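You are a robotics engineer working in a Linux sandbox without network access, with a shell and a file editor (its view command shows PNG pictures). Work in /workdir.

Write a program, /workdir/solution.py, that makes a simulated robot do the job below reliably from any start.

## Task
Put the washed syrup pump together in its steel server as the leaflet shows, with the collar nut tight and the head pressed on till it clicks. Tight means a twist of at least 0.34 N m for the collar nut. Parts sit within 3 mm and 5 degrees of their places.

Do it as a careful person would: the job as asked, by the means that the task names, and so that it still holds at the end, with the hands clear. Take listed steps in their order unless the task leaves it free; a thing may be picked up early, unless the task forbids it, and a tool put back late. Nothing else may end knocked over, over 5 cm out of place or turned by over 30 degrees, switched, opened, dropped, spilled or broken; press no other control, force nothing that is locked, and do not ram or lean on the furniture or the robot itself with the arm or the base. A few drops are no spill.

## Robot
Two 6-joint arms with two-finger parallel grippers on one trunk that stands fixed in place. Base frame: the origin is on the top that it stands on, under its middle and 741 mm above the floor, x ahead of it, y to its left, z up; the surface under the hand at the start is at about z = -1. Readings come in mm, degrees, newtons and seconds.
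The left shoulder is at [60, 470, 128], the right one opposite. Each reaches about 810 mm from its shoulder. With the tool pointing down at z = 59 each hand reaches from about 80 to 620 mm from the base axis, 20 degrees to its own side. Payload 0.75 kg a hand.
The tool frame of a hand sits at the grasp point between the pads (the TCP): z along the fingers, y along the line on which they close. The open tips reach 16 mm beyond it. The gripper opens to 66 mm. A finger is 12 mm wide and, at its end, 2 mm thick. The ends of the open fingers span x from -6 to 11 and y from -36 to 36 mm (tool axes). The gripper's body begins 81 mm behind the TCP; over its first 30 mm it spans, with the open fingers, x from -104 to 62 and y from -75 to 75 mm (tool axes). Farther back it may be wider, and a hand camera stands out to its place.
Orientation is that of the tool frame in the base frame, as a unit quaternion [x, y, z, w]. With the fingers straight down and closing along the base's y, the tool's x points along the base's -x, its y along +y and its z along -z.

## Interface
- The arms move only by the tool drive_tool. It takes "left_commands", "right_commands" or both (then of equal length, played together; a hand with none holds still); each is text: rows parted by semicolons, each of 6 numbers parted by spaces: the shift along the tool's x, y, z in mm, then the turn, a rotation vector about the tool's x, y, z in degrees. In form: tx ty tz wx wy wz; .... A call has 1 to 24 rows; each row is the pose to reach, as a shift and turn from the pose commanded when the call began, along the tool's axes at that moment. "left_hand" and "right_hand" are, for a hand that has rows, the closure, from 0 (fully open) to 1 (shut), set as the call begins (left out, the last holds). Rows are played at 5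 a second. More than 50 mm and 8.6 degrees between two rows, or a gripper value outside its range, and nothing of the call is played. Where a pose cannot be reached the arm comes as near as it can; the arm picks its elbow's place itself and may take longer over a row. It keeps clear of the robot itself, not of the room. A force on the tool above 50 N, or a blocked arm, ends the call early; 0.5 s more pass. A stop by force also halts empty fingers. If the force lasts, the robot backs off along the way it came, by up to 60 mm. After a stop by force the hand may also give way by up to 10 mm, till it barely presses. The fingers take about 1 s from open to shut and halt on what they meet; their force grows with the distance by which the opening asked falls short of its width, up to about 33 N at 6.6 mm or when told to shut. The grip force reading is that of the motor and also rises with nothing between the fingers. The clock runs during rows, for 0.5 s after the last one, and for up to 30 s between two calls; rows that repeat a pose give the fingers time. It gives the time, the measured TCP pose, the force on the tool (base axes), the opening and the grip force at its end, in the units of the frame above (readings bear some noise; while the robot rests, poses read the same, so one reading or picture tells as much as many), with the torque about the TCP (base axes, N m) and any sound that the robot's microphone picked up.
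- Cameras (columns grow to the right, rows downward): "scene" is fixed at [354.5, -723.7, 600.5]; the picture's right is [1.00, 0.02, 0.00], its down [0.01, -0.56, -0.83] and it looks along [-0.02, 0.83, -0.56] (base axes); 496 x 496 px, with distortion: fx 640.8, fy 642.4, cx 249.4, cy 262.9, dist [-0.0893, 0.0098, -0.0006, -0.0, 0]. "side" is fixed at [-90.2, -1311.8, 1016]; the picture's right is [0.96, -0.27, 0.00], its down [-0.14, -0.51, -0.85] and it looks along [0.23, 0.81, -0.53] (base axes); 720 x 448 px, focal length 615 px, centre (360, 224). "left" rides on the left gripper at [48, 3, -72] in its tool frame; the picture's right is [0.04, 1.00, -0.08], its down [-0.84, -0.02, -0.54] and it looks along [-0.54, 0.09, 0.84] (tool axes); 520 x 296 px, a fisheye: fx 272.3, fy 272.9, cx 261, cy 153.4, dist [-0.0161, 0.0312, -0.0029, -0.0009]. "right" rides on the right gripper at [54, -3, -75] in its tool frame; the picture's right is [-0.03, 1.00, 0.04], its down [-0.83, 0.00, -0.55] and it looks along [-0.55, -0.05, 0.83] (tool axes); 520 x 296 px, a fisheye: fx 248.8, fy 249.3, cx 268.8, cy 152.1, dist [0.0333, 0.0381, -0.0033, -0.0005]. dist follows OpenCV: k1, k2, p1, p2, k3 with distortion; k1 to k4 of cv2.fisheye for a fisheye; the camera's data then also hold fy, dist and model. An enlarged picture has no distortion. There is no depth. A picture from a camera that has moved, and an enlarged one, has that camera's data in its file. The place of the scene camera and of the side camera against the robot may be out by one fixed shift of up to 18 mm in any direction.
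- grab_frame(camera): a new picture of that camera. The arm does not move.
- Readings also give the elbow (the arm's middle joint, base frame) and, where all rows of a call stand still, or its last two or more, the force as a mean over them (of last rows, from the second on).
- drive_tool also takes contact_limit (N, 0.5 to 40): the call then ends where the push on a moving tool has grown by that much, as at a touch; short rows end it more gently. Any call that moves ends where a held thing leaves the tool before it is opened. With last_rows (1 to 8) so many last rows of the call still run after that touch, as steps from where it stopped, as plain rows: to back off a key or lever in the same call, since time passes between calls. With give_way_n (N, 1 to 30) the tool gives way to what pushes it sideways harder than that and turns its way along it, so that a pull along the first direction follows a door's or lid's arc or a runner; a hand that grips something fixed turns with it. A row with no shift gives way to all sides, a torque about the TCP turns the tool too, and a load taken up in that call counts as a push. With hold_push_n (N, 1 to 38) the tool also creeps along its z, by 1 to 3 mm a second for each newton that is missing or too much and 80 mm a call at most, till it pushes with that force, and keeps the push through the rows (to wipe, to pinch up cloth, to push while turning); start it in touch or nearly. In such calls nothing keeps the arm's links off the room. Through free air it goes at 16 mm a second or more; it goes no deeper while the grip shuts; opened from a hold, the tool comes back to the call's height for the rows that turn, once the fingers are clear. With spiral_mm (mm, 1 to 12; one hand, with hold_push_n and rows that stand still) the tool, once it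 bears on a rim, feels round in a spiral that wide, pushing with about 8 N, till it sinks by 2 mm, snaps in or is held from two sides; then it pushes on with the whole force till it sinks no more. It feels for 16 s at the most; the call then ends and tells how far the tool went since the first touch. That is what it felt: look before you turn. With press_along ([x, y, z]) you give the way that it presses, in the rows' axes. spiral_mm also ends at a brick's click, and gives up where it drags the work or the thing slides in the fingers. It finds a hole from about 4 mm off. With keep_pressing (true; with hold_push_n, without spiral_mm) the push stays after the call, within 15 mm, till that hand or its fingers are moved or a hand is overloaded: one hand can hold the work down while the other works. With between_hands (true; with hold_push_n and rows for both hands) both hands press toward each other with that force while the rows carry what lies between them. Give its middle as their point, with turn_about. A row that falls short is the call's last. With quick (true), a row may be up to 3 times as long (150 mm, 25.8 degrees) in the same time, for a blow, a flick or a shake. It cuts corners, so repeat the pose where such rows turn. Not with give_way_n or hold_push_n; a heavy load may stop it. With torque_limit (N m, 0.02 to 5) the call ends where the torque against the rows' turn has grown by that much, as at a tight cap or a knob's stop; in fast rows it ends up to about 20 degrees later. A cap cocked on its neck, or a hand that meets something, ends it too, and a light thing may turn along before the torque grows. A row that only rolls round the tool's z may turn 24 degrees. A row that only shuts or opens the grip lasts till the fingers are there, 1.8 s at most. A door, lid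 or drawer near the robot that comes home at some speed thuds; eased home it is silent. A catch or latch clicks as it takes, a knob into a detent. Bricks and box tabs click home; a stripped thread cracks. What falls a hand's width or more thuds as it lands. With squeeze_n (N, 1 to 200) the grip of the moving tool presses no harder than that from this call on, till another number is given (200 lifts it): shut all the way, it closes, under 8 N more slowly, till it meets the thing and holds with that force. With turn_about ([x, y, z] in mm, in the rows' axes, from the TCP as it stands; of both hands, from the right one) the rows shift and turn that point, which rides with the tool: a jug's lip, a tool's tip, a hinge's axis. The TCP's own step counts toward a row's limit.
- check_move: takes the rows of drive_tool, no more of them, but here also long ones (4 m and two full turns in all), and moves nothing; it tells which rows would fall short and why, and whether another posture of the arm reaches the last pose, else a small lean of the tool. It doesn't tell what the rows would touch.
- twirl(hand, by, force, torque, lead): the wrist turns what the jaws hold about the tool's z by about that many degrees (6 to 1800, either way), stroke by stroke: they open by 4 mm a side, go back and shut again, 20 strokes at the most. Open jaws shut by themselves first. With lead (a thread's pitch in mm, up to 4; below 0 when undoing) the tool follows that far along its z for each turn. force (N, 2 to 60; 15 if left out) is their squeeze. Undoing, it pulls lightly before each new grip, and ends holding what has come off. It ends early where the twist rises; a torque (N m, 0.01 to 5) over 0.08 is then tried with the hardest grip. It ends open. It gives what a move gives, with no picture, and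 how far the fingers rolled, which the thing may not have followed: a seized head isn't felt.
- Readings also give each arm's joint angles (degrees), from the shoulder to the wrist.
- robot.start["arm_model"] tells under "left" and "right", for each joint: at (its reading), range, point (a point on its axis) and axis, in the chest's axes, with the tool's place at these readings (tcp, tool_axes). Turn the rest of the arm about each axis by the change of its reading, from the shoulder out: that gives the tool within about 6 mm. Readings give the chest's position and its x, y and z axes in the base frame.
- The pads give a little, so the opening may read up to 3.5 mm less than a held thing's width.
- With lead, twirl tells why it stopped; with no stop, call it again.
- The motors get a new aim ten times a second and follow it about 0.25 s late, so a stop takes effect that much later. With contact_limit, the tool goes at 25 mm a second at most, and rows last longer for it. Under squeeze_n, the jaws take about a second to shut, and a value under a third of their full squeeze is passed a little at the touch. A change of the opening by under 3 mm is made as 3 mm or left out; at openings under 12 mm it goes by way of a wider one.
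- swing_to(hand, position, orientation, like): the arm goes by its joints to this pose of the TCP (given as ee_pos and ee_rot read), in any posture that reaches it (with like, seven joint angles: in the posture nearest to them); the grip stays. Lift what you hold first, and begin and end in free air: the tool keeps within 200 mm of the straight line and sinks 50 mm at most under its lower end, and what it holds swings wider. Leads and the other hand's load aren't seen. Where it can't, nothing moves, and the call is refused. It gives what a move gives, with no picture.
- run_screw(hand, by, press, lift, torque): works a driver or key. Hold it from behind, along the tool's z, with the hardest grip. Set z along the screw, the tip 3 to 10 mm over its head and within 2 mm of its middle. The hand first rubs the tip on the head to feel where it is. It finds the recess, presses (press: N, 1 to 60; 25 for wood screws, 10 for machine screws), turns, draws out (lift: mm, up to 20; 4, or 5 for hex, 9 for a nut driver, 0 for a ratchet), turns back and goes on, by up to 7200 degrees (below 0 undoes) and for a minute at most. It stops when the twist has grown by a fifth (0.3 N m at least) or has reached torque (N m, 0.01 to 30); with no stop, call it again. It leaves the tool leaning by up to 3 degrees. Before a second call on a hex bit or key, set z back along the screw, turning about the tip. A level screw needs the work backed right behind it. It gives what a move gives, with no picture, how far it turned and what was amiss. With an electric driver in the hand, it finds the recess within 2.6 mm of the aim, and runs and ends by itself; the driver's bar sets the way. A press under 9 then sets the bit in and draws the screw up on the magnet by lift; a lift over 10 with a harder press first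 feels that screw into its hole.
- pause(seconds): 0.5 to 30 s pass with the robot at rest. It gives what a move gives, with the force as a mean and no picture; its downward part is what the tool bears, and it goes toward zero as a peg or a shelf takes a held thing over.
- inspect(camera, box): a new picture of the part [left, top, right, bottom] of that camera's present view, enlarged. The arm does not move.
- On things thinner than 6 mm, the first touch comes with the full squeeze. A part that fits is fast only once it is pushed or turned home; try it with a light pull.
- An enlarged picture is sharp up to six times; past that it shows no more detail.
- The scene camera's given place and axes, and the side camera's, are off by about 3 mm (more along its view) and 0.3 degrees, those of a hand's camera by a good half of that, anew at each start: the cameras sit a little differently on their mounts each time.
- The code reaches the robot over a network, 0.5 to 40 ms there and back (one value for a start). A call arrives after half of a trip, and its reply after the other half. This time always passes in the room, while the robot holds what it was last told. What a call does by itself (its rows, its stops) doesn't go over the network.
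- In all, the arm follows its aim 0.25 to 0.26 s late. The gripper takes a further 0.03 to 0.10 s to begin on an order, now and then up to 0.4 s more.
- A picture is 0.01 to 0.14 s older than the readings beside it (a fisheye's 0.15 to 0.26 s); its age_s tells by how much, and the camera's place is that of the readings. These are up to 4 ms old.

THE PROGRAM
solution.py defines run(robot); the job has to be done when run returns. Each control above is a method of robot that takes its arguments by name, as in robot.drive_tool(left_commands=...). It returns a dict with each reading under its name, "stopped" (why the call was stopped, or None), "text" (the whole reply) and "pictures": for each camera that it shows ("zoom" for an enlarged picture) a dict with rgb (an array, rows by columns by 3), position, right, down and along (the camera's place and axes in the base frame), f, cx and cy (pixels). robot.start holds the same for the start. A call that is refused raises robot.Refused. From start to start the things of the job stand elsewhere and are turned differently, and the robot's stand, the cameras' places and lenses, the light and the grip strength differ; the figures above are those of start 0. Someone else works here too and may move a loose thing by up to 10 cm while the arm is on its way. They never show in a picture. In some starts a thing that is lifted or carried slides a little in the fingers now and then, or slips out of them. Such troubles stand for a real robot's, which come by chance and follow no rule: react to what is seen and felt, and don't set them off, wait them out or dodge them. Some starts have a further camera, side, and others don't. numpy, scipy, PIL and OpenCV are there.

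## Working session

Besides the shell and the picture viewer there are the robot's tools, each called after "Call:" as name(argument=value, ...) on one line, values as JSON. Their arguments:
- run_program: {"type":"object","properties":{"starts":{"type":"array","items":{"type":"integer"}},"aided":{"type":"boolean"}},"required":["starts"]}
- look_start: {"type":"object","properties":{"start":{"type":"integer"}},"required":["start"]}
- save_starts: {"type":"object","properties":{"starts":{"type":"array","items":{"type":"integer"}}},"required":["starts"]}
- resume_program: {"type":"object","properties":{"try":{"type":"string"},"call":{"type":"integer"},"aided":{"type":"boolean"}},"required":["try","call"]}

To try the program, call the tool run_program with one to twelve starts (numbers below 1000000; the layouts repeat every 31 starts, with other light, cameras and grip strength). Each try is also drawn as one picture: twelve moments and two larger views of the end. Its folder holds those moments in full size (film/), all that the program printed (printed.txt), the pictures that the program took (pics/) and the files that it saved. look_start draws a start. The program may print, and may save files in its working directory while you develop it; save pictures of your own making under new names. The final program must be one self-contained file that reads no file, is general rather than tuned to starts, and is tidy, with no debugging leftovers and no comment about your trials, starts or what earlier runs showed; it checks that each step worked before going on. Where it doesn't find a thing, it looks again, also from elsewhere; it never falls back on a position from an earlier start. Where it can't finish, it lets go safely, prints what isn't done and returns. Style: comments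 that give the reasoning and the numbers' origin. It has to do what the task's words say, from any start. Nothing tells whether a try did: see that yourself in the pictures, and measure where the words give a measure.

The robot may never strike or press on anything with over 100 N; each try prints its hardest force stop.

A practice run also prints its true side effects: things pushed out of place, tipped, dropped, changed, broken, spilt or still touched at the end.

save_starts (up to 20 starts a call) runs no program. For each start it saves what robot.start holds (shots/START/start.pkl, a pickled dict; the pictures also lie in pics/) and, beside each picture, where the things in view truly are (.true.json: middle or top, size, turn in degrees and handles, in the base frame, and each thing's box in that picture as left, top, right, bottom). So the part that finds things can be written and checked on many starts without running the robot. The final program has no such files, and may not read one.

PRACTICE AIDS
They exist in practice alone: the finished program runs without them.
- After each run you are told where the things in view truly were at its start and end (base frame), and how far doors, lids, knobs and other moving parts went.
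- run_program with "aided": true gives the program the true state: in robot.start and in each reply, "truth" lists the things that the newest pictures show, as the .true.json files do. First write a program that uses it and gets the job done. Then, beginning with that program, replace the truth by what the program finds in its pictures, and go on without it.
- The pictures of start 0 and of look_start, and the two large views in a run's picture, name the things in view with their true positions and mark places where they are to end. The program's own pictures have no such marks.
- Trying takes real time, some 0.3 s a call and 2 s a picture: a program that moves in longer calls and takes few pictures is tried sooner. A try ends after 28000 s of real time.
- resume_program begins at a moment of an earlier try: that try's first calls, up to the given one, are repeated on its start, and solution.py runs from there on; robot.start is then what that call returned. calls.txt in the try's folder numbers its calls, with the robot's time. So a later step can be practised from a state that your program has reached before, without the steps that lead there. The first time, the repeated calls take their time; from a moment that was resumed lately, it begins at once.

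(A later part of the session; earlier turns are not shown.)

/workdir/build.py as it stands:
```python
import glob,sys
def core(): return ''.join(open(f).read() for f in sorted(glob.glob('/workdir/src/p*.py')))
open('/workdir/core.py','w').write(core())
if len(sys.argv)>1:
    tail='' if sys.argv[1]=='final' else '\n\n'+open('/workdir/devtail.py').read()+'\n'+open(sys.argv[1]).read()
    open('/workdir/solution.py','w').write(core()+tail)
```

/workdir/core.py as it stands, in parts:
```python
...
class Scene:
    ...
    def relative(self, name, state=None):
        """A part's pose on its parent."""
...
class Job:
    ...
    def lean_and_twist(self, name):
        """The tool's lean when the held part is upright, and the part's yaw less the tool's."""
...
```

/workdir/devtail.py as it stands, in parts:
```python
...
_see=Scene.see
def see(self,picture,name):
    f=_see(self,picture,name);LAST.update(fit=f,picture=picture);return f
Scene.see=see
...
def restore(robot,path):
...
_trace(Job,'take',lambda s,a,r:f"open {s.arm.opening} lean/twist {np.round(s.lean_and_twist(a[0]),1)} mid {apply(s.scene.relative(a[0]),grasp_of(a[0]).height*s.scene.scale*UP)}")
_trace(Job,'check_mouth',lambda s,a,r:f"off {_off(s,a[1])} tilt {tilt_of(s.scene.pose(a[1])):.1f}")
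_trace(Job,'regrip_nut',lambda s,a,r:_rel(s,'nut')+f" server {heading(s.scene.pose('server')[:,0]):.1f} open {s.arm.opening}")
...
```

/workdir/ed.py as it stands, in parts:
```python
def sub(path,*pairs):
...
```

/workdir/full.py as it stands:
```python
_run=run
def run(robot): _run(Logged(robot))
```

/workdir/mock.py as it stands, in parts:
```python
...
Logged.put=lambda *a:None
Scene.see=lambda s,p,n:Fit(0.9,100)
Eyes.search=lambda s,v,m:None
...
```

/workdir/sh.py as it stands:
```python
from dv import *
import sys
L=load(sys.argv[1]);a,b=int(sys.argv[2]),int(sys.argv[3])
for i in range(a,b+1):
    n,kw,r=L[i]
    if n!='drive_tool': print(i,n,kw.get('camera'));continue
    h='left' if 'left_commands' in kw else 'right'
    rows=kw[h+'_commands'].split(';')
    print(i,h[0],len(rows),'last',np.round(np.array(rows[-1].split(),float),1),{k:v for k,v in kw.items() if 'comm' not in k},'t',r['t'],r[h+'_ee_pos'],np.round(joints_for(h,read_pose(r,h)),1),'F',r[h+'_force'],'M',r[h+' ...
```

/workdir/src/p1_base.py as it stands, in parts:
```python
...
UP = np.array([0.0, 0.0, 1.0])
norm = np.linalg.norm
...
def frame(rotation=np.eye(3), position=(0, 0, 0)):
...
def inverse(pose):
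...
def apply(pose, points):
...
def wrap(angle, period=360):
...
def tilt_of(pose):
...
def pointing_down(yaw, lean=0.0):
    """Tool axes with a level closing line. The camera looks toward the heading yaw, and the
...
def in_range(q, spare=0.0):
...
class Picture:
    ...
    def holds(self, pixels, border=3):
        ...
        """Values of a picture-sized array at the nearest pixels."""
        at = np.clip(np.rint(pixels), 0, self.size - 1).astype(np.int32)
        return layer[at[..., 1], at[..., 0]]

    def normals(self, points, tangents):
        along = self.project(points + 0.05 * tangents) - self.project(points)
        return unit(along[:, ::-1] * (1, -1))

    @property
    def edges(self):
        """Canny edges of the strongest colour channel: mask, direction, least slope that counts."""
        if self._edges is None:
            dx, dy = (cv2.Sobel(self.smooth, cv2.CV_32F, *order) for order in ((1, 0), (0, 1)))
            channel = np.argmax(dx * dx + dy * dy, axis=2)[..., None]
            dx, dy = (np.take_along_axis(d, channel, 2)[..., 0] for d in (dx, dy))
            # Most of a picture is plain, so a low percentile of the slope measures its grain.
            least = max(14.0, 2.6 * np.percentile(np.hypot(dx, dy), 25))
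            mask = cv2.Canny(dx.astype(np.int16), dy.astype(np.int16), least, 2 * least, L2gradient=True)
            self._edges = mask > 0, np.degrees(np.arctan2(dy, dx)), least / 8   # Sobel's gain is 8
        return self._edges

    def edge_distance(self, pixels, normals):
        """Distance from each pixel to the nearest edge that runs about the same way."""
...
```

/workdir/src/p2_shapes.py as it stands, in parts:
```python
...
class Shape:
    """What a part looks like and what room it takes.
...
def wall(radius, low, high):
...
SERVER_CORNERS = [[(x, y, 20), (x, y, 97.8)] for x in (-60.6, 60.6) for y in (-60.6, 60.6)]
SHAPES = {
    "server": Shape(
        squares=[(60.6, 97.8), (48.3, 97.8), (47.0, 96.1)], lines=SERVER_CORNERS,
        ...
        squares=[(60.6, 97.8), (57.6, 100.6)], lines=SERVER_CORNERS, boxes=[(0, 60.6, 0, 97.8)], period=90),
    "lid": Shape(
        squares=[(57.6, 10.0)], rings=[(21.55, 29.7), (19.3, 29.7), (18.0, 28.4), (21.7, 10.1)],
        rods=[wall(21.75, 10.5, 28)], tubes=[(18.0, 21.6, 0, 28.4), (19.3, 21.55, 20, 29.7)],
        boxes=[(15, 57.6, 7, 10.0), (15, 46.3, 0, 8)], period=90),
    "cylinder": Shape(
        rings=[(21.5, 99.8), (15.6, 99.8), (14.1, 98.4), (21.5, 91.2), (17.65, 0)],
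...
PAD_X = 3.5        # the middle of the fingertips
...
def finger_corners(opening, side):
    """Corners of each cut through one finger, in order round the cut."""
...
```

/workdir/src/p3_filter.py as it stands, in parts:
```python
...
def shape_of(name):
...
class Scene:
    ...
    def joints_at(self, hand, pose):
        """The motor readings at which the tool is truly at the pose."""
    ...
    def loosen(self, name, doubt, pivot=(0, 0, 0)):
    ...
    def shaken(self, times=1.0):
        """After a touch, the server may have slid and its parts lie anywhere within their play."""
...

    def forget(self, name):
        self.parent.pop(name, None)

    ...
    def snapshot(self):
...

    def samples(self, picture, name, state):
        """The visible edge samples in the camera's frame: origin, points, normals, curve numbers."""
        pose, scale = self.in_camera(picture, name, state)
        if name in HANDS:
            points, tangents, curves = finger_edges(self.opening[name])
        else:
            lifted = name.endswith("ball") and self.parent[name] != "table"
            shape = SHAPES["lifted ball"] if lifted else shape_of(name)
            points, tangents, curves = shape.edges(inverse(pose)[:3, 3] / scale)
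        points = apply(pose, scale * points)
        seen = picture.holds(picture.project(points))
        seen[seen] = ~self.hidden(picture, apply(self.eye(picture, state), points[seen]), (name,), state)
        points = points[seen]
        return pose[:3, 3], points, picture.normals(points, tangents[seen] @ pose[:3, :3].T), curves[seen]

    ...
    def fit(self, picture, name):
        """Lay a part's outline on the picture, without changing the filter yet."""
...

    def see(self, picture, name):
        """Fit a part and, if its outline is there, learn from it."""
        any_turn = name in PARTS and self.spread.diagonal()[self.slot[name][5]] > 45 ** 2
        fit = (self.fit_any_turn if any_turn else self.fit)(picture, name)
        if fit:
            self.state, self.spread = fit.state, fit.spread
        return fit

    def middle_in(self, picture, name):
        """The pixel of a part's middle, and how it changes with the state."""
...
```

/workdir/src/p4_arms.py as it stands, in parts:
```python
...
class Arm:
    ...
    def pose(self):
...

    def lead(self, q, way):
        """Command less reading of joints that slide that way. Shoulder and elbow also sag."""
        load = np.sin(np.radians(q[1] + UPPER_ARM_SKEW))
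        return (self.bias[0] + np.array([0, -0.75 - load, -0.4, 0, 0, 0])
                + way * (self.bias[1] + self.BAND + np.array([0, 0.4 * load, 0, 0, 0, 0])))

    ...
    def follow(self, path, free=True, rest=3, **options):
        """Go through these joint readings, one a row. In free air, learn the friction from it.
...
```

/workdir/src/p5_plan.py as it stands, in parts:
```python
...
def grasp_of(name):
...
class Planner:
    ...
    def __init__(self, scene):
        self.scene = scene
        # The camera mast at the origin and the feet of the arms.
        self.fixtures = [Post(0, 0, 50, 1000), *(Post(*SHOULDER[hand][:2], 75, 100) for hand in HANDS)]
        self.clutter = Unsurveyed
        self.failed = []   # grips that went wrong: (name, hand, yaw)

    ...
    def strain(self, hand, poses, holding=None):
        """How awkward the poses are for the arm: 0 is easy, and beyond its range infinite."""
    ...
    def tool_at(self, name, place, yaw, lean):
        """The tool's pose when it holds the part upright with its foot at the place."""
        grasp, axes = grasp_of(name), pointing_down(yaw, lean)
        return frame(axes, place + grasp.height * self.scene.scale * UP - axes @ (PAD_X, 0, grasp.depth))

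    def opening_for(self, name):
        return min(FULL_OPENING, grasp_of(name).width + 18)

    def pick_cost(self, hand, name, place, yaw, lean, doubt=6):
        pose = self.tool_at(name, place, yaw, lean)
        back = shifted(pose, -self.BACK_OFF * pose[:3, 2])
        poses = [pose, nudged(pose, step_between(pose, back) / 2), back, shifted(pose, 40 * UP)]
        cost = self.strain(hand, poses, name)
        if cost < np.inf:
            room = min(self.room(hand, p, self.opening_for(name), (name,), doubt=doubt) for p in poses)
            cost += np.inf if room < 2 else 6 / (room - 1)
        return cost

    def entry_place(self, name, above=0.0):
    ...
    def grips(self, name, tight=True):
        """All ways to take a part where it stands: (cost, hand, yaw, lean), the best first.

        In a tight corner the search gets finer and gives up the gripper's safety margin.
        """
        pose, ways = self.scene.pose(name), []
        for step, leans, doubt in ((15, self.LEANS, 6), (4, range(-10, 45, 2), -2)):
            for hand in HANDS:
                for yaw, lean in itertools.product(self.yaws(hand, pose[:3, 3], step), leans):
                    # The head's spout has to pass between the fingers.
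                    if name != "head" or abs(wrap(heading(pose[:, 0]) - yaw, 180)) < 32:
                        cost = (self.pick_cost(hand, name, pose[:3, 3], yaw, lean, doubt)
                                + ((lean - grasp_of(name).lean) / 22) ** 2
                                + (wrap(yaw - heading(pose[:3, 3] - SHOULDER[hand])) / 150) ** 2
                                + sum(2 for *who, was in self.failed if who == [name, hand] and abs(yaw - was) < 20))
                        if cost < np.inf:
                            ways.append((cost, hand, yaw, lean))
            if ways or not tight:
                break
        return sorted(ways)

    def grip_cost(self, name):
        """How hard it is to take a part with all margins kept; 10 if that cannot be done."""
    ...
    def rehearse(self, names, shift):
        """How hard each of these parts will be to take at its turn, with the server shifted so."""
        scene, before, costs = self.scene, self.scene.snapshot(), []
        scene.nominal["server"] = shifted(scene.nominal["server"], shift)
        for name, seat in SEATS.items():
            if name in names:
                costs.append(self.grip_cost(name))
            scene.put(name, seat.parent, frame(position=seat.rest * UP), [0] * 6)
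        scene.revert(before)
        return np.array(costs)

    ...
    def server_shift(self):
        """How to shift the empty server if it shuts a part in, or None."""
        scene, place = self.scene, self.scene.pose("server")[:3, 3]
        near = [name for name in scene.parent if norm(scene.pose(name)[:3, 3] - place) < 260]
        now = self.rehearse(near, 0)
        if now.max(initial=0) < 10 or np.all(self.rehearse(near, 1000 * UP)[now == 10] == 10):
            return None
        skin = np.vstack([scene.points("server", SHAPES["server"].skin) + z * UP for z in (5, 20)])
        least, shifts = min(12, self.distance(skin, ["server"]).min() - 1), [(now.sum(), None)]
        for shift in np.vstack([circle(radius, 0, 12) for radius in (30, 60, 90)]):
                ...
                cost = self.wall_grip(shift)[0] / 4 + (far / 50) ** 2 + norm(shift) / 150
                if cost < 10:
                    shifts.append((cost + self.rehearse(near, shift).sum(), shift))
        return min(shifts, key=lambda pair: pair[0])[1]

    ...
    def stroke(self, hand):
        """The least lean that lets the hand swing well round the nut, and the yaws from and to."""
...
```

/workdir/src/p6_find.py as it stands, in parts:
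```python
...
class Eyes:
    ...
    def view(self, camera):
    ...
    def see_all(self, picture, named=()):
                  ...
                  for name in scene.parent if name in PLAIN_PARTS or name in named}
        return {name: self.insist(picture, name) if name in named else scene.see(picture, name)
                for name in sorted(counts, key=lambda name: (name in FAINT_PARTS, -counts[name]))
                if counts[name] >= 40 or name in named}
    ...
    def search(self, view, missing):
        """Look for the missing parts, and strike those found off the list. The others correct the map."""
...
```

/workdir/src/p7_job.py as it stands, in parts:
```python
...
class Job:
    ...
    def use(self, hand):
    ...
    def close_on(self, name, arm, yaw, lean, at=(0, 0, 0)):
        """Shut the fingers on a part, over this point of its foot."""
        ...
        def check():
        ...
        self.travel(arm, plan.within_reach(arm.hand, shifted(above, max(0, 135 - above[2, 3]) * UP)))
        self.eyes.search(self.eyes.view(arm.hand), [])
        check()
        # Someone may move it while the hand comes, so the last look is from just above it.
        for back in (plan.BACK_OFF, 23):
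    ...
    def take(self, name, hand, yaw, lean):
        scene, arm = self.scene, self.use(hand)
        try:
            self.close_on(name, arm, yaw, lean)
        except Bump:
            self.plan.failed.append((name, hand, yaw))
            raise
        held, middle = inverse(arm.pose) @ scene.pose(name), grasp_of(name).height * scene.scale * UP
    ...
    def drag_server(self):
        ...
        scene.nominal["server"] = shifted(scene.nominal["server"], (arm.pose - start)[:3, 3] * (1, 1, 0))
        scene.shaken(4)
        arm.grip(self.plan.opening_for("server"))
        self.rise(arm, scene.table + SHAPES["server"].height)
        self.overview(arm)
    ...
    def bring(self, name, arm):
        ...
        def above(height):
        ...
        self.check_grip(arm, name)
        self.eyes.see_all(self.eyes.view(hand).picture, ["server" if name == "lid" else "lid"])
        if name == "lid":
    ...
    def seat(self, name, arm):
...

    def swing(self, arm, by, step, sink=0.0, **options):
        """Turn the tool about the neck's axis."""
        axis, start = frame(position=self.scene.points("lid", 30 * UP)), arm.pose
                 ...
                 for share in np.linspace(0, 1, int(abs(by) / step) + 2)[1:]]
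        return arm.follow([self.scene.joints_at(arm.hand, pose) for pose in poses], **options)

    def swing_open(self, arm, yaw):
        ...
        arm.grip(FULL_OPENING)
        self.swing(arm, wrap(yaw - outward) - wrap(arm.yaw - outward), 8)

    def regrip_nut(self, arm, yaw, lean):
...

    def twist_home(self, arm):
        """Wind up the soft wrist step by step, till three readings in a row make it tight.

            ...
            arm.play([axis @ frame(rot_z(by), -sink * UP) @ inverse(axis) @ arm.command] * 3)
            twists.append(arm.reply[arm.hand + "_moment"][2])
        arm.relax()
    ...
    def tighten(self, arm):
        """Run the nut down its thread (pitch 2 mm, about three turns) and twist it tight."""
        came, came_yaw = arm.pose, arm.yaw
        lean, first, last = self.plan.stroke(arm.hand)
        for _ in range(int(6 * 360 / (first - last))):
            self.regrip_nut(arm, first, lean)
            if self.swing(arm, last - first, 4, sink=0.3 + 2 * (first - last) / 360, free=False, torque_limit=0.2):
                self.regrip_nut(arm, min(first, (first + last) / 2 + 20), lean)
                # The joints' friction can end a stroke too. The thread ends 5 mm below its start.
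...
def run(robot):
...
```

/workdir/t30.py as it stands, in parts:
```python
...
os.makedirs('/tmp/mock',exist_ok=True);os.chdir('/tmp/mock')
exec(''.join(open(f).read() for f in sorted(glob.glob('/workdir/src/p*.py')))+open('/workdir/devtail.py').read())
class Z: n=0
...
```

```bash
cd /workdir && cat t33.py; python3 t33.py 033_start39 033_start38 033_start44 033_start32 033_start33 033_start40 033_start41; awk '/stroke/,/CK ring/' runs/033_start39/dev.txt | cut -c1-170
```

```text
exec(open('/workdir/t30.py').read())
import re
for run in sys.argv[1:]:
    txt=open(f'/workdir/runs/{run}/dev.txt').read()
    ends=[int(x) for x in re.findall(r'#(\d+) twist_home M',txt)]
    starts=[max(int(x) for x in re.findall(r'#(\d+) press',txt) if int(x)<e) for e in ends]
    rows={};free=[]
    for i,(n,kw,r) in enumerate(load(run)):
        if n=='drive_tool' and 'refused' not in r:
            h='left' if 'left_commands' in kw else 'right'
            y={t['name']:t['yaw'] for t in r.get('truth',[])}
            rows[i]=(r[h+'_moment'][2],r[h+'_force'][2],y.get('server lid',0),y.get('collar nut',0),r[h+'_grasp_force'])
            if 'torque_limit' in kw and not r['stopped']: free.append(r[h+'_moment'][2])
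    print(run,'free',free)
    for a,b in zip(starts,ends):
        print('  M',' '.join(f'{rows[i][0]*100:.0f}' for i in range(a,b)),'| F',round(np.mean([rows[i][1] for i in range(a+1,b)]),1),'grip',rows[a][4],'lid',wrap(rows[b][2]-rows[a][2]),'nut',wrap(rows[b][3]-rows[a][3]),'rel',wrap(rows[b][3]-rows[b][2]))
033_start39 free [0.04, 0.06, 0.04, 0.07, 0.03, 0.0, 0.05, 0.07, 0.07, 0.06, 0.04, 0.04, 0.06, 0.03, 0.08, 0.04, 0.05, 0.04, 0.06, 0.02, 0.01, 0.29, 0.28, 0.31]
  M 4 16 41 37 41 37 46 42 54 57 50 | F 11.4 grip 33.0 lid -8.0 nut -8.0 rel 163.0
033_start38 free [0.08, 0.09, 0.02, 0.06, 0.1, 0.08, 0.07, 0.06, 0.09, 0.09, 0.09, 0.09, 0.09, 0.07, 0.03, 0.04, 0.07, 0.1, 0.06, 0.09]
  M -9 15 30 42 48 66 | F 11.0 grip 33.3 lid 0.0 nut -1.0 rel 15.0
033_start44 free [0.11, 0.13, 0.08, 0.09, 0.11, 0.12, 0.13, 0.12, 0.12, 0.14, 0.15, 0.15, 0.13, 0.14, 0.13, 0.13, 0.14, 0.15, 0.11, 0.15, 0.12, 0.16, 0.12, 0.12]
  M 46 56 47 68 | F 15.3 grip 32.7 lid -1.0 nut -3.0 rel -58.0
033_start32 free [0.05, 0.09, 0.04, 0.03, 0.06, 0.06, 0.06, 0.1, 0.03, 0.04, 0.08, 0.02, 0.07, 0.09, 0.09]
  M 4 35 46 53 60 | F 9.1 grip 32.2 lid 0.0 nut -4.0 rel -133.0
033_start33 free [0.08, 0.01, 0.05, 0.03, 0.05, 0.01, 0.0, 0.05, 0.04, 0.06, 0.06, 0.02, 0.04, 0.03, 0.03, 0.06, 0.04, 0.05, 0.04, 0.04, 0.02]
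  M -13 17 42 42 59 52 63 | F 12.5 grip 32.4 lid 0.0 nut -3.0 rel -63.0
033_start40 free [0.02, 0.02, 0.02, 0.01, 0.07, 0.04, 0.02, 0.02, 0.01, 0.01, 0.0, 0.01, 0.05, 0.04, 0.01, 0.02, 0.0, 0.03]
  M -5 -1 32 35 41 46 49 62 | F 11.4 grip 32.4 lid 0.0 nut -4.0 rel 72.0
033_start41 free [0.07, 0.04, 0.05, 0.04, 0.04, 0.02, 0.07, 0.04, 0.05, 0.07, 0.01, 0.06, 0.05, 0.27, 0.25]
  M -10 27 51 46 48 50 62 | F 11.9 grip 30.9 lid -1.0 nut -5.0 rel 117.0
#428 stroke right [0, 139.0, -41.0] 
  #431 r hea:91/172/0.9 nut:87/119/0.7
#434 regrip_nut z 26.4 off [-0.09 -0.14] tilt 0.5 yaw -3.9 server 0.5 open 51.2 
  #441 r nut:89/116/1.1 hea:97/79/0.7 plu:98/66/0.9
#442 regrip_nut z 25.4 off [-0.17 -0.16] tilt 0.4 yaw -3.9 server 0.4 open 51.2 
  #449 r nut:89/114/1.0 hea:98/95/1.1 plu:98/61/0.5
#453 regrip_nut z 24.3 off [-0.   -0.07] tilt 0.3 yaw -3.9 server 0.6 open 51.0 
  #460 r nut:89/113/0.6 hea:91/81/1.5 plu:93/67/0.6
#462 regrip_nut z 23.6 off [ 0.02 -0.31] tilt 0.3 yaw -3.9 server 0.7 open 51.2 
  #469 r nut:88/113/0.9 plu:100/63/0.7 hea:92/62/0.9
#471 regrip_nut z 22.5 off [-0.13 -0.34] tilt 0.1 yaw -3.9 server 0.6 open 51.0 
  #478 r nut:89/114/1.0 hea:96/69/0.4 plu:98/49/0.8
#482 regrip_nut z 21.5 off [-0.18 -0.32] tilt 0.1 yaw -3.9 server 0.6 open 51.0 
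  #489 r nut:89/113/1.1 hea:91/70/0.4 plu:98/47/1.0
#491 regrip_nut z 20.6 off [-0.34 -0.58] tilt 0.1 yaw -3.9 server 0.6 open 51.0 
  #498 r nut:91/113/1.0 hea:87/55/0.4 plu:96/46/0.4
#501 regrip_nut z 19.8 off [-0.07 -0.4 ] tilt 0.1 yaw -3.9 server 0.6 open 51.0 
  #508 r nut:86/114/0.8 hea:76/46/0.4 plu:100/42/1.8
#512 regrip_nut z 19.5 off [-0.15 -0.18] tilt 0.2 yaw -3.9 server 1.8 open 49.8 
#513 heard None stopped stopped in row 3 (right hand): the torque grew by the amount asked; the commanded pose is now the measured one
  #516 r nut:92/115/0.7 plu:98/41/0.6
#525 regrip_nut z 19.3 off [-0.1  -0.11] tilt 0.1 yaw -3.9 server 1.7 open 51.0 
#528 press firm True miss [-0.01  0.01  4.02  0.03 -0.26 -0.05] F [-0.8, -0.9, 13.8] 
#539 twist_home M [-0.22, 0.01, 0.0] 
#544 seat nut  
  #545 r plu:78/106/1.8 ser:96/45/2.1 lid:100/46/4.9 nut:98/50/2.8 rin:64/36/1.4
  #549 r nut:92/125/1.4 ser:99/122/3.6 plu:93/101/3.4 lid:85/80/3.5 cyl:0/0/0.0!
#549 overview  
  #550 r nut:81/125/0.7
#550 measure nut z 19.3 off [ 0.08 -0.07] tilt 0.2 yaw -4.5 
#550 check_seat nut z 19.2 off [0. 0.] tilt 0.0 yaw 0.0 seated True TRUE [([374.0, -102.0, 112.0], -128.0, 0, [101.0, 123.0])] 
CK ring call 550
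```

```bash
cd /workdir && python3 sh.py 033_start44 646 657 | cut -c1-250; ls runs/033_start44/film | head -30; python3 mont.py 2 760 runs/033_start44/relief.png runs/033_start44/v0647.jpg
```

```text
646 r 4 last [ 1.2 -2.1 21.8  0.2 -0.1 -0.5] {} t 941.4 [443.4, -175.4, 36.2] [ 53.2  38.4  79.7 -41.7  78.1 124.4] F [1.3, 0.7, 2.3] M [-0.07, 0.03, -0.1] o 47.1  
647 inspect right
648 r 5 last [ 1.3 -1.9 12.9  0.   0.2 -0.3] {} t 943.1 [446.7, -182.6, 25.3] [ 52.3  38.8  81.3 -42.   76.  124.7] F [0.3, 1.5, 2.0] M [-0.04, 0.06, -0.11] o 47.1  
649 r 4 last [ 0.3 -1.   5.2  0.6 -0.2  0. ] {} t 944.4 [448.4, -185.9, 22.1] [ 51.8  39.   81.6 -42.1  75.6 124.8] F [0.4, 1.5, 2.0] M [-0.1, 0.08, -0.06] o 47.1  
650 r 4 last [ 2.4 -0.3  5.5 -1.1 -0.3 -0.6] {} t 945.7 [449.0, -186.0, 18.4] [ 52.1  39.1  82.5 -43.4  74.5 125.2] F [-1.4, 4.5, 11.8] M [-0.23, 0.32, -0.24] o 47.4  
651 r 4 last [ 0.4 -0.7  0.5  0.3  0.3  0.1] {} t 947.0 [448.9, -185.8, 18.4] [ 52.1  39.1  82.6 -43.5  74.5 125. ] F [-2.2, 5.1, 13.4] M [-0.32, 0.41, -0.22] o 47.4  
652 r 2 last [ -6.1   5.9 -12.6  -1.5  -0.2   0.2] {} t 948.0 [448.9, -185.8, 18.4] [ 52.1  39.1  82.6 -43.5  74.5 125. ] F [-2.5, -1.3, 3.4] M [0.07, 0.06, 0.03] o 47.4  
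653 r 4 last [0. 0. 0. 0. 0. 0.] {} t 949.3 [448.9, -185.8, 18.4] [ 52.1  39.1  82.6 -43.5  74.5 125. ] F [-4.0, -2.1, 2.5] M [0.06, 0.01, 0.01] o 47.4  
654 r 5 last [0. 0. 0. 0. 0. 0.] {'squeeze_n': 200, 'right_hand': 0.28181818181818186} t 950.8 [448.9, -185.8, 18.4] [ 52.1  39.1  82.6 -43.5  74.5 125. ] F [-2.4, -1.7, 2.8] M [0.04, -0.03, -0.05] o 47.4  
655 r 4 last [-10.5   4.3 -12.7  -0.8   0.3   1. ] {} t 952.1 [449.8, -185.3, 22.3] [ 52.1  39.1  81.9 -43.4  75.3 124.7] F [-1.2, -1.2, -2.9] M [0.09, -0.04, 0.06] o 47.1  
656 r 6 last [-34.9   2.1 -34.7   0.5  -0.3   0.5] {} t 953.8 [449.6, -186.4, 72.3] [ 52.2  34.4  80.  -42.8  80.3 120.3] F [-0.3, -0.1, -2.8] M [0.06, -0.07, 0.1] o 47.1  
657 grab_frame right
00_0s.png
01_32s.png
02_66s.png
03_151s.png
04_212s.png
05_293s.png
06_406s.png
07_558s.png
08_772s.png
09_902s.png
10_1004s.png
11_1165s.png
```

View /workdir/m.png

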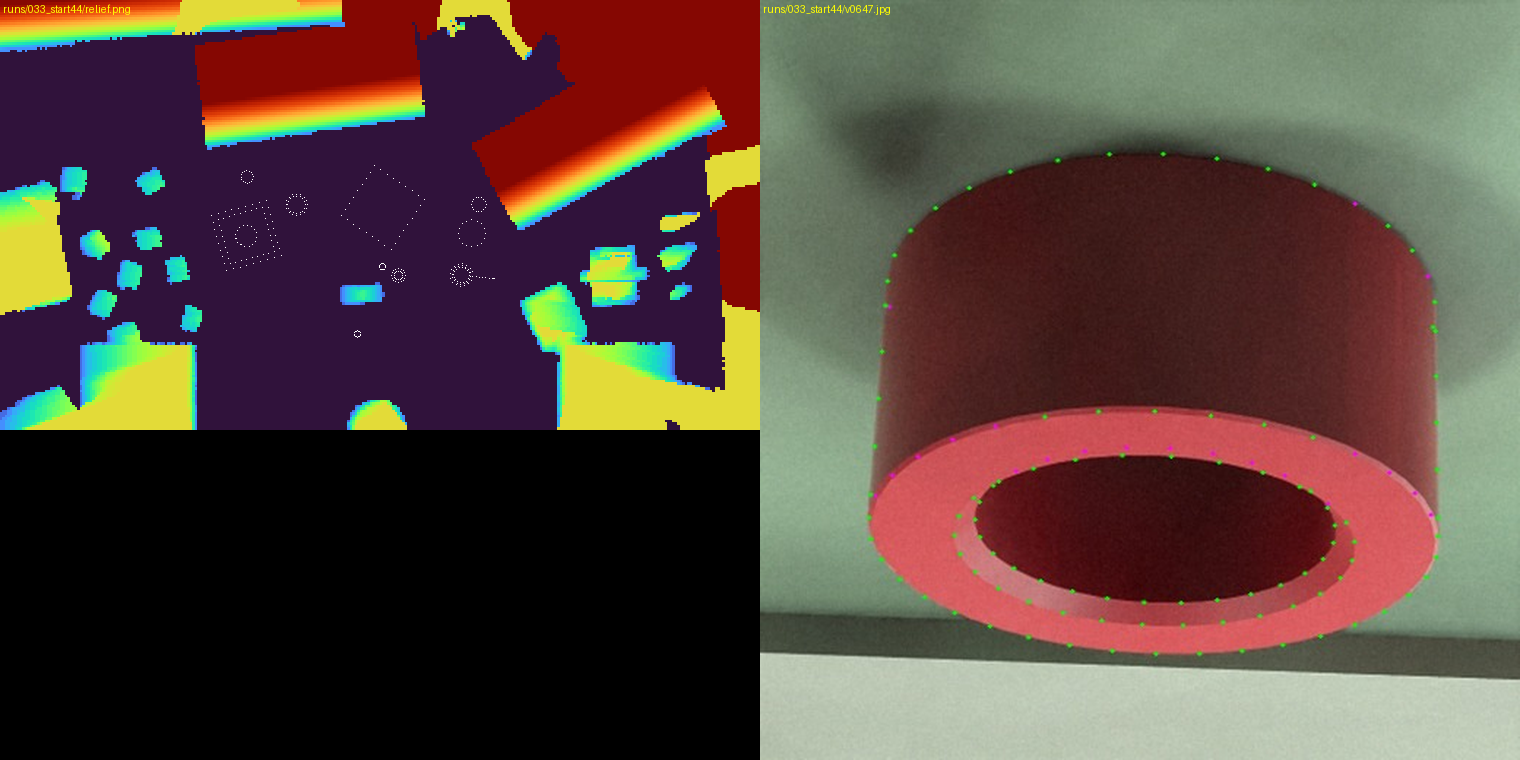

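```bash
cd /workdir && cp -r src src_v3 && python3 - <<'E'
from ed import *
sub('src/p2_shapes.py','''SHAPES = {
''','''NECK = dict(rings=[(21.55, 29.7), (19.3, 29.7), (18.0, 28.4), (21.7, 10.1)], rods=[wall(21.75, 10.5, 28)],
            tubes=[(18.0, 21.6, 0, 28.4), (19.3, 21.55, 20, 29.7)])
SHAPES = {
''','''    "lid": Shape(
        squares=[(57.6, 10.0)], rings=[(21.55, 29.7), (19.3, 29.7), (18.0, 28.4), (21.7, 10.1)],
        rods=[wall(21.75, 10.5, 28)], tubes=[(18.0, 21.6, 0, 28.4), (19.3, 21.55, 20, 29.7)],
        boxes=[(15, 57.6, 7, 10.0), (15, 46.3, 0, 8)], period=90),
''','''    "lid": Shape(squares=[(57.6, 10.0)], boxes=[(15, 57.6, 7, 10.0), (15, 46.3, 0, 8)], period=90, **NECK),
    "neck": Shape(**NECK),   # of the seated lid, whose edge cannot be told from the server's rim in glare
''')
sub('src/p3_filter.py','''            lifted = name.endswith("ball") and self.parent[name] != "table"
            shape = SHAPES["lifted ball"] if lifted else shape_of(name)
            points, tangents, curves = shape.edges(inverse(pose)[:3, 3] / scale)
''','''            points, tangents, curves = self.looks_of(name).edges(inverse(pose)[:3, 3] / scale)
''','''    def samples(self, picture, name, state):
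''','''    def looks_of(self, name):
        if name.endswith("ball") and self.parent[name] != "table":
            return SHAPES["lifted ball"]
        return SHAPES["neck"] if name == "lid" and name in self.pinned else shape_of(name)

    def samples(self, picture, name, state):
''','''    def see(self, picture, name):
        """Fit a part and, if its outline is there, learn from it."""
''','''    def see(self, picture, name, surprise=5.0):
        """Fit a part and learn from it, if its outline lies within so many deviations of its expected place."""
''','''        if fit:
            self.state, self.spread = fit.state, fit.spread
        return fit
''','''        if fit and fit.surprise < surprise:
            self.state, self.spread = fit.state, fit.spread
        return fit
''','''    def forget(self, name):
''','''    def doubt_arm(self, hand, times):
        slot = self.slot[hand, "local"]
        self.spread[slot, slot] += np.square(times * np.array(self.ARM_DOUBT["local"]))

    def forget(self, name):
''')
sub('src/p6_find.py','''            scene.shaken(4)
        second''','''            scene.shaken(4)
        scene.doubt_arm(picture.camera, 3)
        second''','''if name in named else scene.see(picture, name)
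''','''if name in named else scene.see(picture, name, surprise=3.5)
''')
sub('devtail.py','''def see(self,picture,name):
    f=_see(self,picture,name)''','''def see(self,picture,name,**k):
    f=_see(self,picture,name,**k)''')
sub('src/p5_plan.py','''        grasp, axes = grasp_of(name), pointing_down(yaw, lean)
        return frame(axes, place + grasp.height * self.scene.scale * UP - axes @ (PAD_X, 0, grasp.depth))
''','''        grasp, axes = grasp_of(name), pointing_down(yaw, lean)
        offset = grasp.height * self.scene.scale * UP - axes @ (PAD_X, 0, grasp.depth)
        corner = offset[2] + (finger_corners(0, 1)[0] @ axes[2]).min()   # it stays off the table
        return frame(axes, place + offset + max(0, 1.5 - corner) * UP)
''','''# grips that went wrong: (name, hand, yaw)''','''# grips that went wrong: (place, hand, yaw)''',
'''        pose, ways = self.scene.pose(name), []
        for step''','''        pose, ways = self.scene.pose(name), []
        failed = [way for place, *way in self.failed if norm(place - pose[:3, 3]) < 12]
        for step''','''sum(2 for *who, was in self.failed if who == [name, hand] and abs(yaw - was) < 20))''','''sum(2 for who, was in failed if who == hand and abs(yaw - was) < 20))''',
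'''        if now.max(initial=0) < 10 or np.all(self.rehearse(near, 1000 * UP)[now == 10] == 10):
            return None
''','''        shut_in = [name for name in now if now[name] == 10 and self.rehearse([name], 1000 * UP)[name] < 10]
        if not shut_in:
            return None
''','[(now.sum(), None)]','[(sum(now.values()), None)]','''                if cost < 10:
                    shifts.append((cost + self.rehearse(near, shift).sum(), shift))
''','''                if cost < 10 and min(self.rehearse(shut_in, shift).values()) < 10:
                    shifts.append((cost + sum(self.rehearse(near, shift).values()), shift))
''','''self.scene.snapshot(), []
        scene.nominal''','''self.scene.snapshot(), {}
        scene.nominal''','costs.append(self.grip_cost(name))','costs[name] = self.grip_cost(name)','return np.array(costs)','return costs')
sub('src/p7_job.py','''        self.eyes.search(self.eyes.view(arm.hand), [])
        check()
''','''        view = self.eyes.view(arm.hand)
        self.eyes.search(view, [])
        if view.picture.holds(scene.middle_in(view.picture, name)[0], 25):
            check()
''','''        scene, arm = self.scene, self.use(hand)
        try:
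            self.close_on(name, arm, yaw, lean)
        except Bump:
            self.plan.failed.append((name, hand, yaw))
''','''        scene, arm, place = self.scene, self.use(hand), self.scene.pose(name)[:3, 3]
        try:
            self.close_on(name, arm, yaw, lean)
        except Trouble:
            self.plan.failed.append((place, hand, yaw))
''','''["server" if name == "lid" else "lid"])''','[seat.mouth])',
'''    def swing(self, arm, by, step, sink=0.0, **options):
        """Turn the tool about the neck's axis."""''','''    def swing(self, arm, by, step, sink=0.0):
        """Joint readings that turn the tool about the neck's axis."""''',
'''        return arm.follow([self.scene.joints_at(arm.hand, pose) for pose in poses], **options)
''','''        return [self.scene.joints_at(arm.hand, pose) for pose in poses]
''','''        self.swing(arm, wrap(yaw - outward) - wrap(arm.yaw - outward), 8)
''','''        arm.follow(self.swing(arm, wrap(yaw - outward) - wrap(arm.yaw - outward), 8))
''','''    def twist_home(self, arm):
''','''    def run_down(self, arm, by, easy):
        """Turn the nut on by one stroke. Tells whether the twist rose over those read while it ran easily.

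        That is checked every 32 degrees, since on a slippery table the server turns along from 0.2 N m on.
        """
        path = self.swing(arm, -by, 4, sink=0.3 + 2 * by / 360)
        for first in range(0, len(path), 8):
            stopped = arm.follow(path[first:first + 8], free=False, rest=2, torque_limit=0.2)
            if stopped or arm.twist > np.median(easy) + 0.14:
                self.scene.loosen("server", [1, 1, 0, 0, 0, 10])
                return True
            easy.append(arm.twist)
        return False

    def twist_home(self, arm):
''','''twists.append(arm.reply[arm.hand + "_moment"][2])''','twists.append(arm.twist)',
'''        came, came_yaw = arm.pose, arm.yaw
''','''        came, came_yaw, easy = arm.pose, arm.yaw, [0.1]
''','''            if self.swing(arm, last - first, 4, sink=0.3 + 2 * (first - last) / 360, free=False, torque_limit=0.2):
''','''            if self.run_down(arm, first - last, easy):
''')
sub('src/p4_arms.py','''    def lead(self, q, way):
''','''    @property
    def twist(self):
        """The torque against a clockwise turn, seen from above."""
        return self.reply[self.hand + "_moment"][2]

    def lead(self, q, way):
''')
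E
grep -n "def holds" -A6 src/p1_base.py; grep -n "insist(" src/*.py; python3 - <<'E'
import cProfile,pstats
exec(open('/workdir/t30.py').read())
job=restore(None,'033_start44/ck_lid.pkl')
cProfile.run("print(job.plan.grip_cost('ring'),job.plan.grip_cost('nut'))",'/tmp/p');pstats.Stats('/tmp/p').sort_stats('cumtime').print_stats(22)
E
```

```text
232:    def holds(self, pixels, border=3):
233-        return np.all((pixels >= border) & (pixels <= self.size - 1 - border), axis=-1)
234-
235-    def lookup(self, layer, pixels):
236-        """Values of a picture-sized array at the nearest pixels."""
237-        at = np.clip(np.rint(pixels), 0, self.size - 1).astype(np.int32)
238-        return layer[at[..., 1], at[..., 0]]
src/p6_find.py:214:    def insist(self, picture, name):
src/p6_find.py:241:        return {name: self.insist(picture, name) if name in named else scene.see(picture, name, surprise=3.5)
10 0.8254337567840687
Mon Jan  4 13:23:02 2027    /tmp/p

         3220730 function calls (3218618 primitive calls) in 3.802 seconds

   Ordered by: cumulative time
   List reduced from 161 to 22 due to restriction <22>

   ncalls  tottime  percall  cumtime  percall filename:lineno(function)
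        1    0.000    0.000    3.802    3.802 {built-in method builtins.exec}
        1    0.000    0.000    3.801    3.801 <string>:1(<module>)
        2    0.000    0.000    3.801    1.901 <string>:1234(grip_cost)
        2    0.003    0.001    3.801    1.901 <string>:1212(grips)
      544    0.003    0.000    3.795    0.007 <string>:1177(pick_cost)
 2378/266    0.001    0.000    2.530    0.010 {built-in method builtins.min}
     1320    0.002    0.000    2.529    0.002 <string>:1183(<genexpr>)
     1056    0.010    0.000    2.526    0.002 <string>:1146(room)
     3168    0.177    0.000    2.118    0.001 <string>:1133(distance)
      544    0.005    0.000    1.177    0.002 <string>:1158(strain)
     2176    0.023    0.000    1.147    0.001 <string>:600(joints_at)
    10841    0.366    0.000    0.917    0.000 <string>:387(distance)
     6528    0.064    0.000    0.506    0.000 <string>:589(tool)
    14112    0.139    0.000    0.480    0.000 <string>:141(arm_points)
    29570    0.044    0.000    0.469    0.000 <string>:618(pose)
    13056    0.005    0.000    0.447    0.000 <string>:151(forward)
    43170    0.104    0.000    0.432    0.000 <string>:85(nudged)
     9760    0.138    0.000    0.411    0.000 <string>:155(joints_for)
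   115348    0.399    0.000    0.399    0.000 {method 'reduce' of 'numpy.ufunc' objects}
   125437    0.118    0.000    0.315    0.000 <string>:67(frame)
    29570    0.015    0.000    0.314    0.000 <string>:614(relative)
```

```bash
cd /workdir && python3 - <<'E'
from ed import *
sub('src/p5_plan.py','''        cost = self.strain(hand, poses, name)
        if cost < np.inf:
            room = min(self.room(hand, p, self.opening_for(name), (name,), doubt=doubt) for p in poses)
            cost += np.inf if room < 2 else 6 / (room - 1)
        return cost
''','''        if not in_range(self.scene.joints_at(hand, pose)):
            return np.inf
        room = np.inf
        for pose in poses:
            room = min(room, self.room(hand, pose, self.opening_for(name), (name,), doubt=doubt))
            if room < 2:
                return np.inf
        return self.strain(hand, poses, name) + 6 / (room - 1)
''')
sub('devtail.py','''tilt {tilt_of(s.scene.pose(a[1])):.1f}")''','''tilt {tilt_of(s.scene.pose(a[1])):.1f} lean {s.lean_and_twist(a[1])[0]:.1f} mid {apply(s.scene.relative(a[1]),grasp_of(a[1]).height*s.scene.scale*UP)}")''')
E
grep -n "def in_range" -A3 src/p1_base.py; timeout 550 python3 mock.py 033_start44 && head -3 /tmp/mock/dev.txt && python3 build.py full.py
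```

```text
170:def in_range(q, spare=0.0):
171-    return bool(np.all(q > JOINT_LOW + spare) and np.all(q < JOINT_HIGH - spare))
172-
173-Traceback (most recent call last):
  File "/workdir/mock.py", line 55, in <module>
    for n in PARTS[1:]: m.name=n;job.install(n)
                                 ~~~~~~~~~~~^^^
  File "<string>", line 2499, in install
  File "<string>", line 2340, in install
  File "<string>", line 2466, in g
  File "<string>", line 2003, in fetch
  File "<string>", line 2466, in g
  File "<string>", line 1977, in drag_server
  File "/workdir/mock.py", line 52, in co
    old,m.name=m.name,n;_co(job,n,*a);m.name=old
                        ~~~^^^^^^^^^^
  File "<string>", line 1900, in close_on
  File "<string>", line 1890, in check
  File "<string>", line 1851, in behold
  File "<string>", line 1693, in look
  File "<string>", line 2423, in see_all
  File "<string>", line 1686, in see_all
TypeError: <lambda>() got an unexpected keyword argument 'surprise'
```

```bash
cd /workdir && sed -i 's/Scene.see=lambda s,p,n:/Scene.see=lambda s,p,n,**k:/' mock.py; timeout 550 python3 mock.py 033_start44 && head -3 /tmp/mock/dev.txt && python3 build.py full.py; rm -rf runs/02[0-9]_* runs/030_* runs/031_*; du -sh runs
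```

```text
DONE calls 566 cpu 203 z 88.0 off [0. 0.] tilt 0.0 yaw 0.0
033_start44 bad 0 t 202 relays [] ['right [38, 99.0, 9.0]']
#0 server_shift [ 0. 60.  0.] cpu156
  #8 l hea:90/100/0.0 ser:90/100/0.0 plu:90/100/0.0
  #10 l hea:90/100/0.0 ser:90/100/0.0
4.7G	runs
```

```bash
cd /workdir && grep -H stroke runs/03*/dev.txt; awk '/stroke/,/CK ring/' runs/033_start44/dev.txt | grep -v '^  #' | cut -c1-150
```

```text
runs/032_start33/dev.txt:#395 stroke right [0, 120.0, -60.0] 
runs/032_start35/dev.txt:#381 stroke left [0, 70.0, -110.0] 
runs/032_start38/dev.txt:#459 stroke right [15, 93.0, 3.0] 
runs/032_start44/dev.txt:#555 stroke right [15, 95.0, 5.0] 
runs/032_start47/dev.txt:#383 stroke left [0, 37.0, -143.0] 
runs/032_start50/dev.txt:#422 stroke right [0, 140.0, -40.0] 
runs/032_start50/dev.txt:#767 stroke right [5, 125.0, -25.0] 
runs/033_start32/dev.txt:#452 stroke left [0, 36.0, -144.0] 
runs/033_start33/dev.txt:#414 stroke right [0, 120.0, -60.0] 
runs/033_start38/dev.txt:#481 stroke right [15, 93.0, 3.0] 
runs/033_start39/dev.txt:#428 stroke right [0, 139.0, -41.0] 
runs/033_start40/dev.txt:#518 stroke right [0, 131.0, -49.0] 
runs/033_start41/dev.txt:#458 stroke right [0, 136.0, -44.0] 
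runs/033_start44/dev.txt:#463 stroke right [32, 101.0, 11.0] 
#463 stroke right [32, 101.0, 11.0] 
#469 regrip_nut z 24.9 off [0.05 0.02] tilt 0.5 yaw -44.3 server 59.7 open 52.8 
#483 regrip_nut z 24.6 off [-0.1  -0.03] tilt 0.5 yaw -44.3 server 59.7 open 52.8 
#497 regrip_nut z 24.0 off [0.02 0.02] tilt 0.5 yaw -44.3 server 59.7 open 52.8 
#505 regrip_nut z 23.6 off [-0.02  0.08] tilt 0.5 yaw -44.3 server 59.7 open 52.8 
#519 regrip_nut z 23.2 off [-0.02 -0.14] tilt 0.5 yaw -44.3 server 59.7 open 53.1 
#527 regrip_nut z 22.7 off [-0.03  0.16] tilt 0.6 yaw -44.3 server 59.7 open 52.8 
#536 regrip_nut z 22.2 off [-0.02 -0.14] tilt 0.5 yaw -44.3 server 59.7 open 52.8 
#546 regrip_nut z 21.7 off [ 0.06 -0.06] tilt 0.5 yaw -44.3 server 59.7 open 52.8 
#560 regrip_nut z 21.3 off [-0.04  0.12] tilt 0.5 yaw -44.3 server 59.7 open 52.8 
#572 regrip_nut z 20.8 off [-0.01  0.07] tilt 0.4 yaw -44.3 server 59.7 open 52.8 
#586 regrip_nut z 20.1 off [-0.02 -0.05] tilt 0.5 yaw -44.3 server 59.7 open 52.8 
#593 regrip_nut z 19.7 off [0.03 0.01] tilt 0.5 yaw -44.3 server 59.7 open 52.8 
#601 regrip_nut z 19.3 off [0.07 0.01] tilt 0.5 yaw -44.3 server 59.7 open 52.8 
#602 heard None stopped stopped in row 19 (right hand): the torque grew by the amount asked; the commanded pose is now the measured on
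#608 regrip_nut z 18.9 off [0.08 0.07] tilt 0.5 yaw -44.3 server 59.7 open 51.3 
#623 press firm True miss [-0.27  0.04  3.85  0.12 -0.13 -0.22] F [1.3, -0.9, 15.0] 
#627 twist_home M [0.29, 0.05, 0.05] 
#632 seat nut  
#637 overview  
#638 measure nut z 19.3 off [-0.08 -0.64] tilt 0.2 yaw -44.2 
#638 check_seat nut z 19.2 off [0. 0.] tilt 0.0 yaw 0.0 seated True TRUE [([420.0, 59.0, 112.0], -180.0, 0, [101.0, 123.0])] 
CK ring call 638
```

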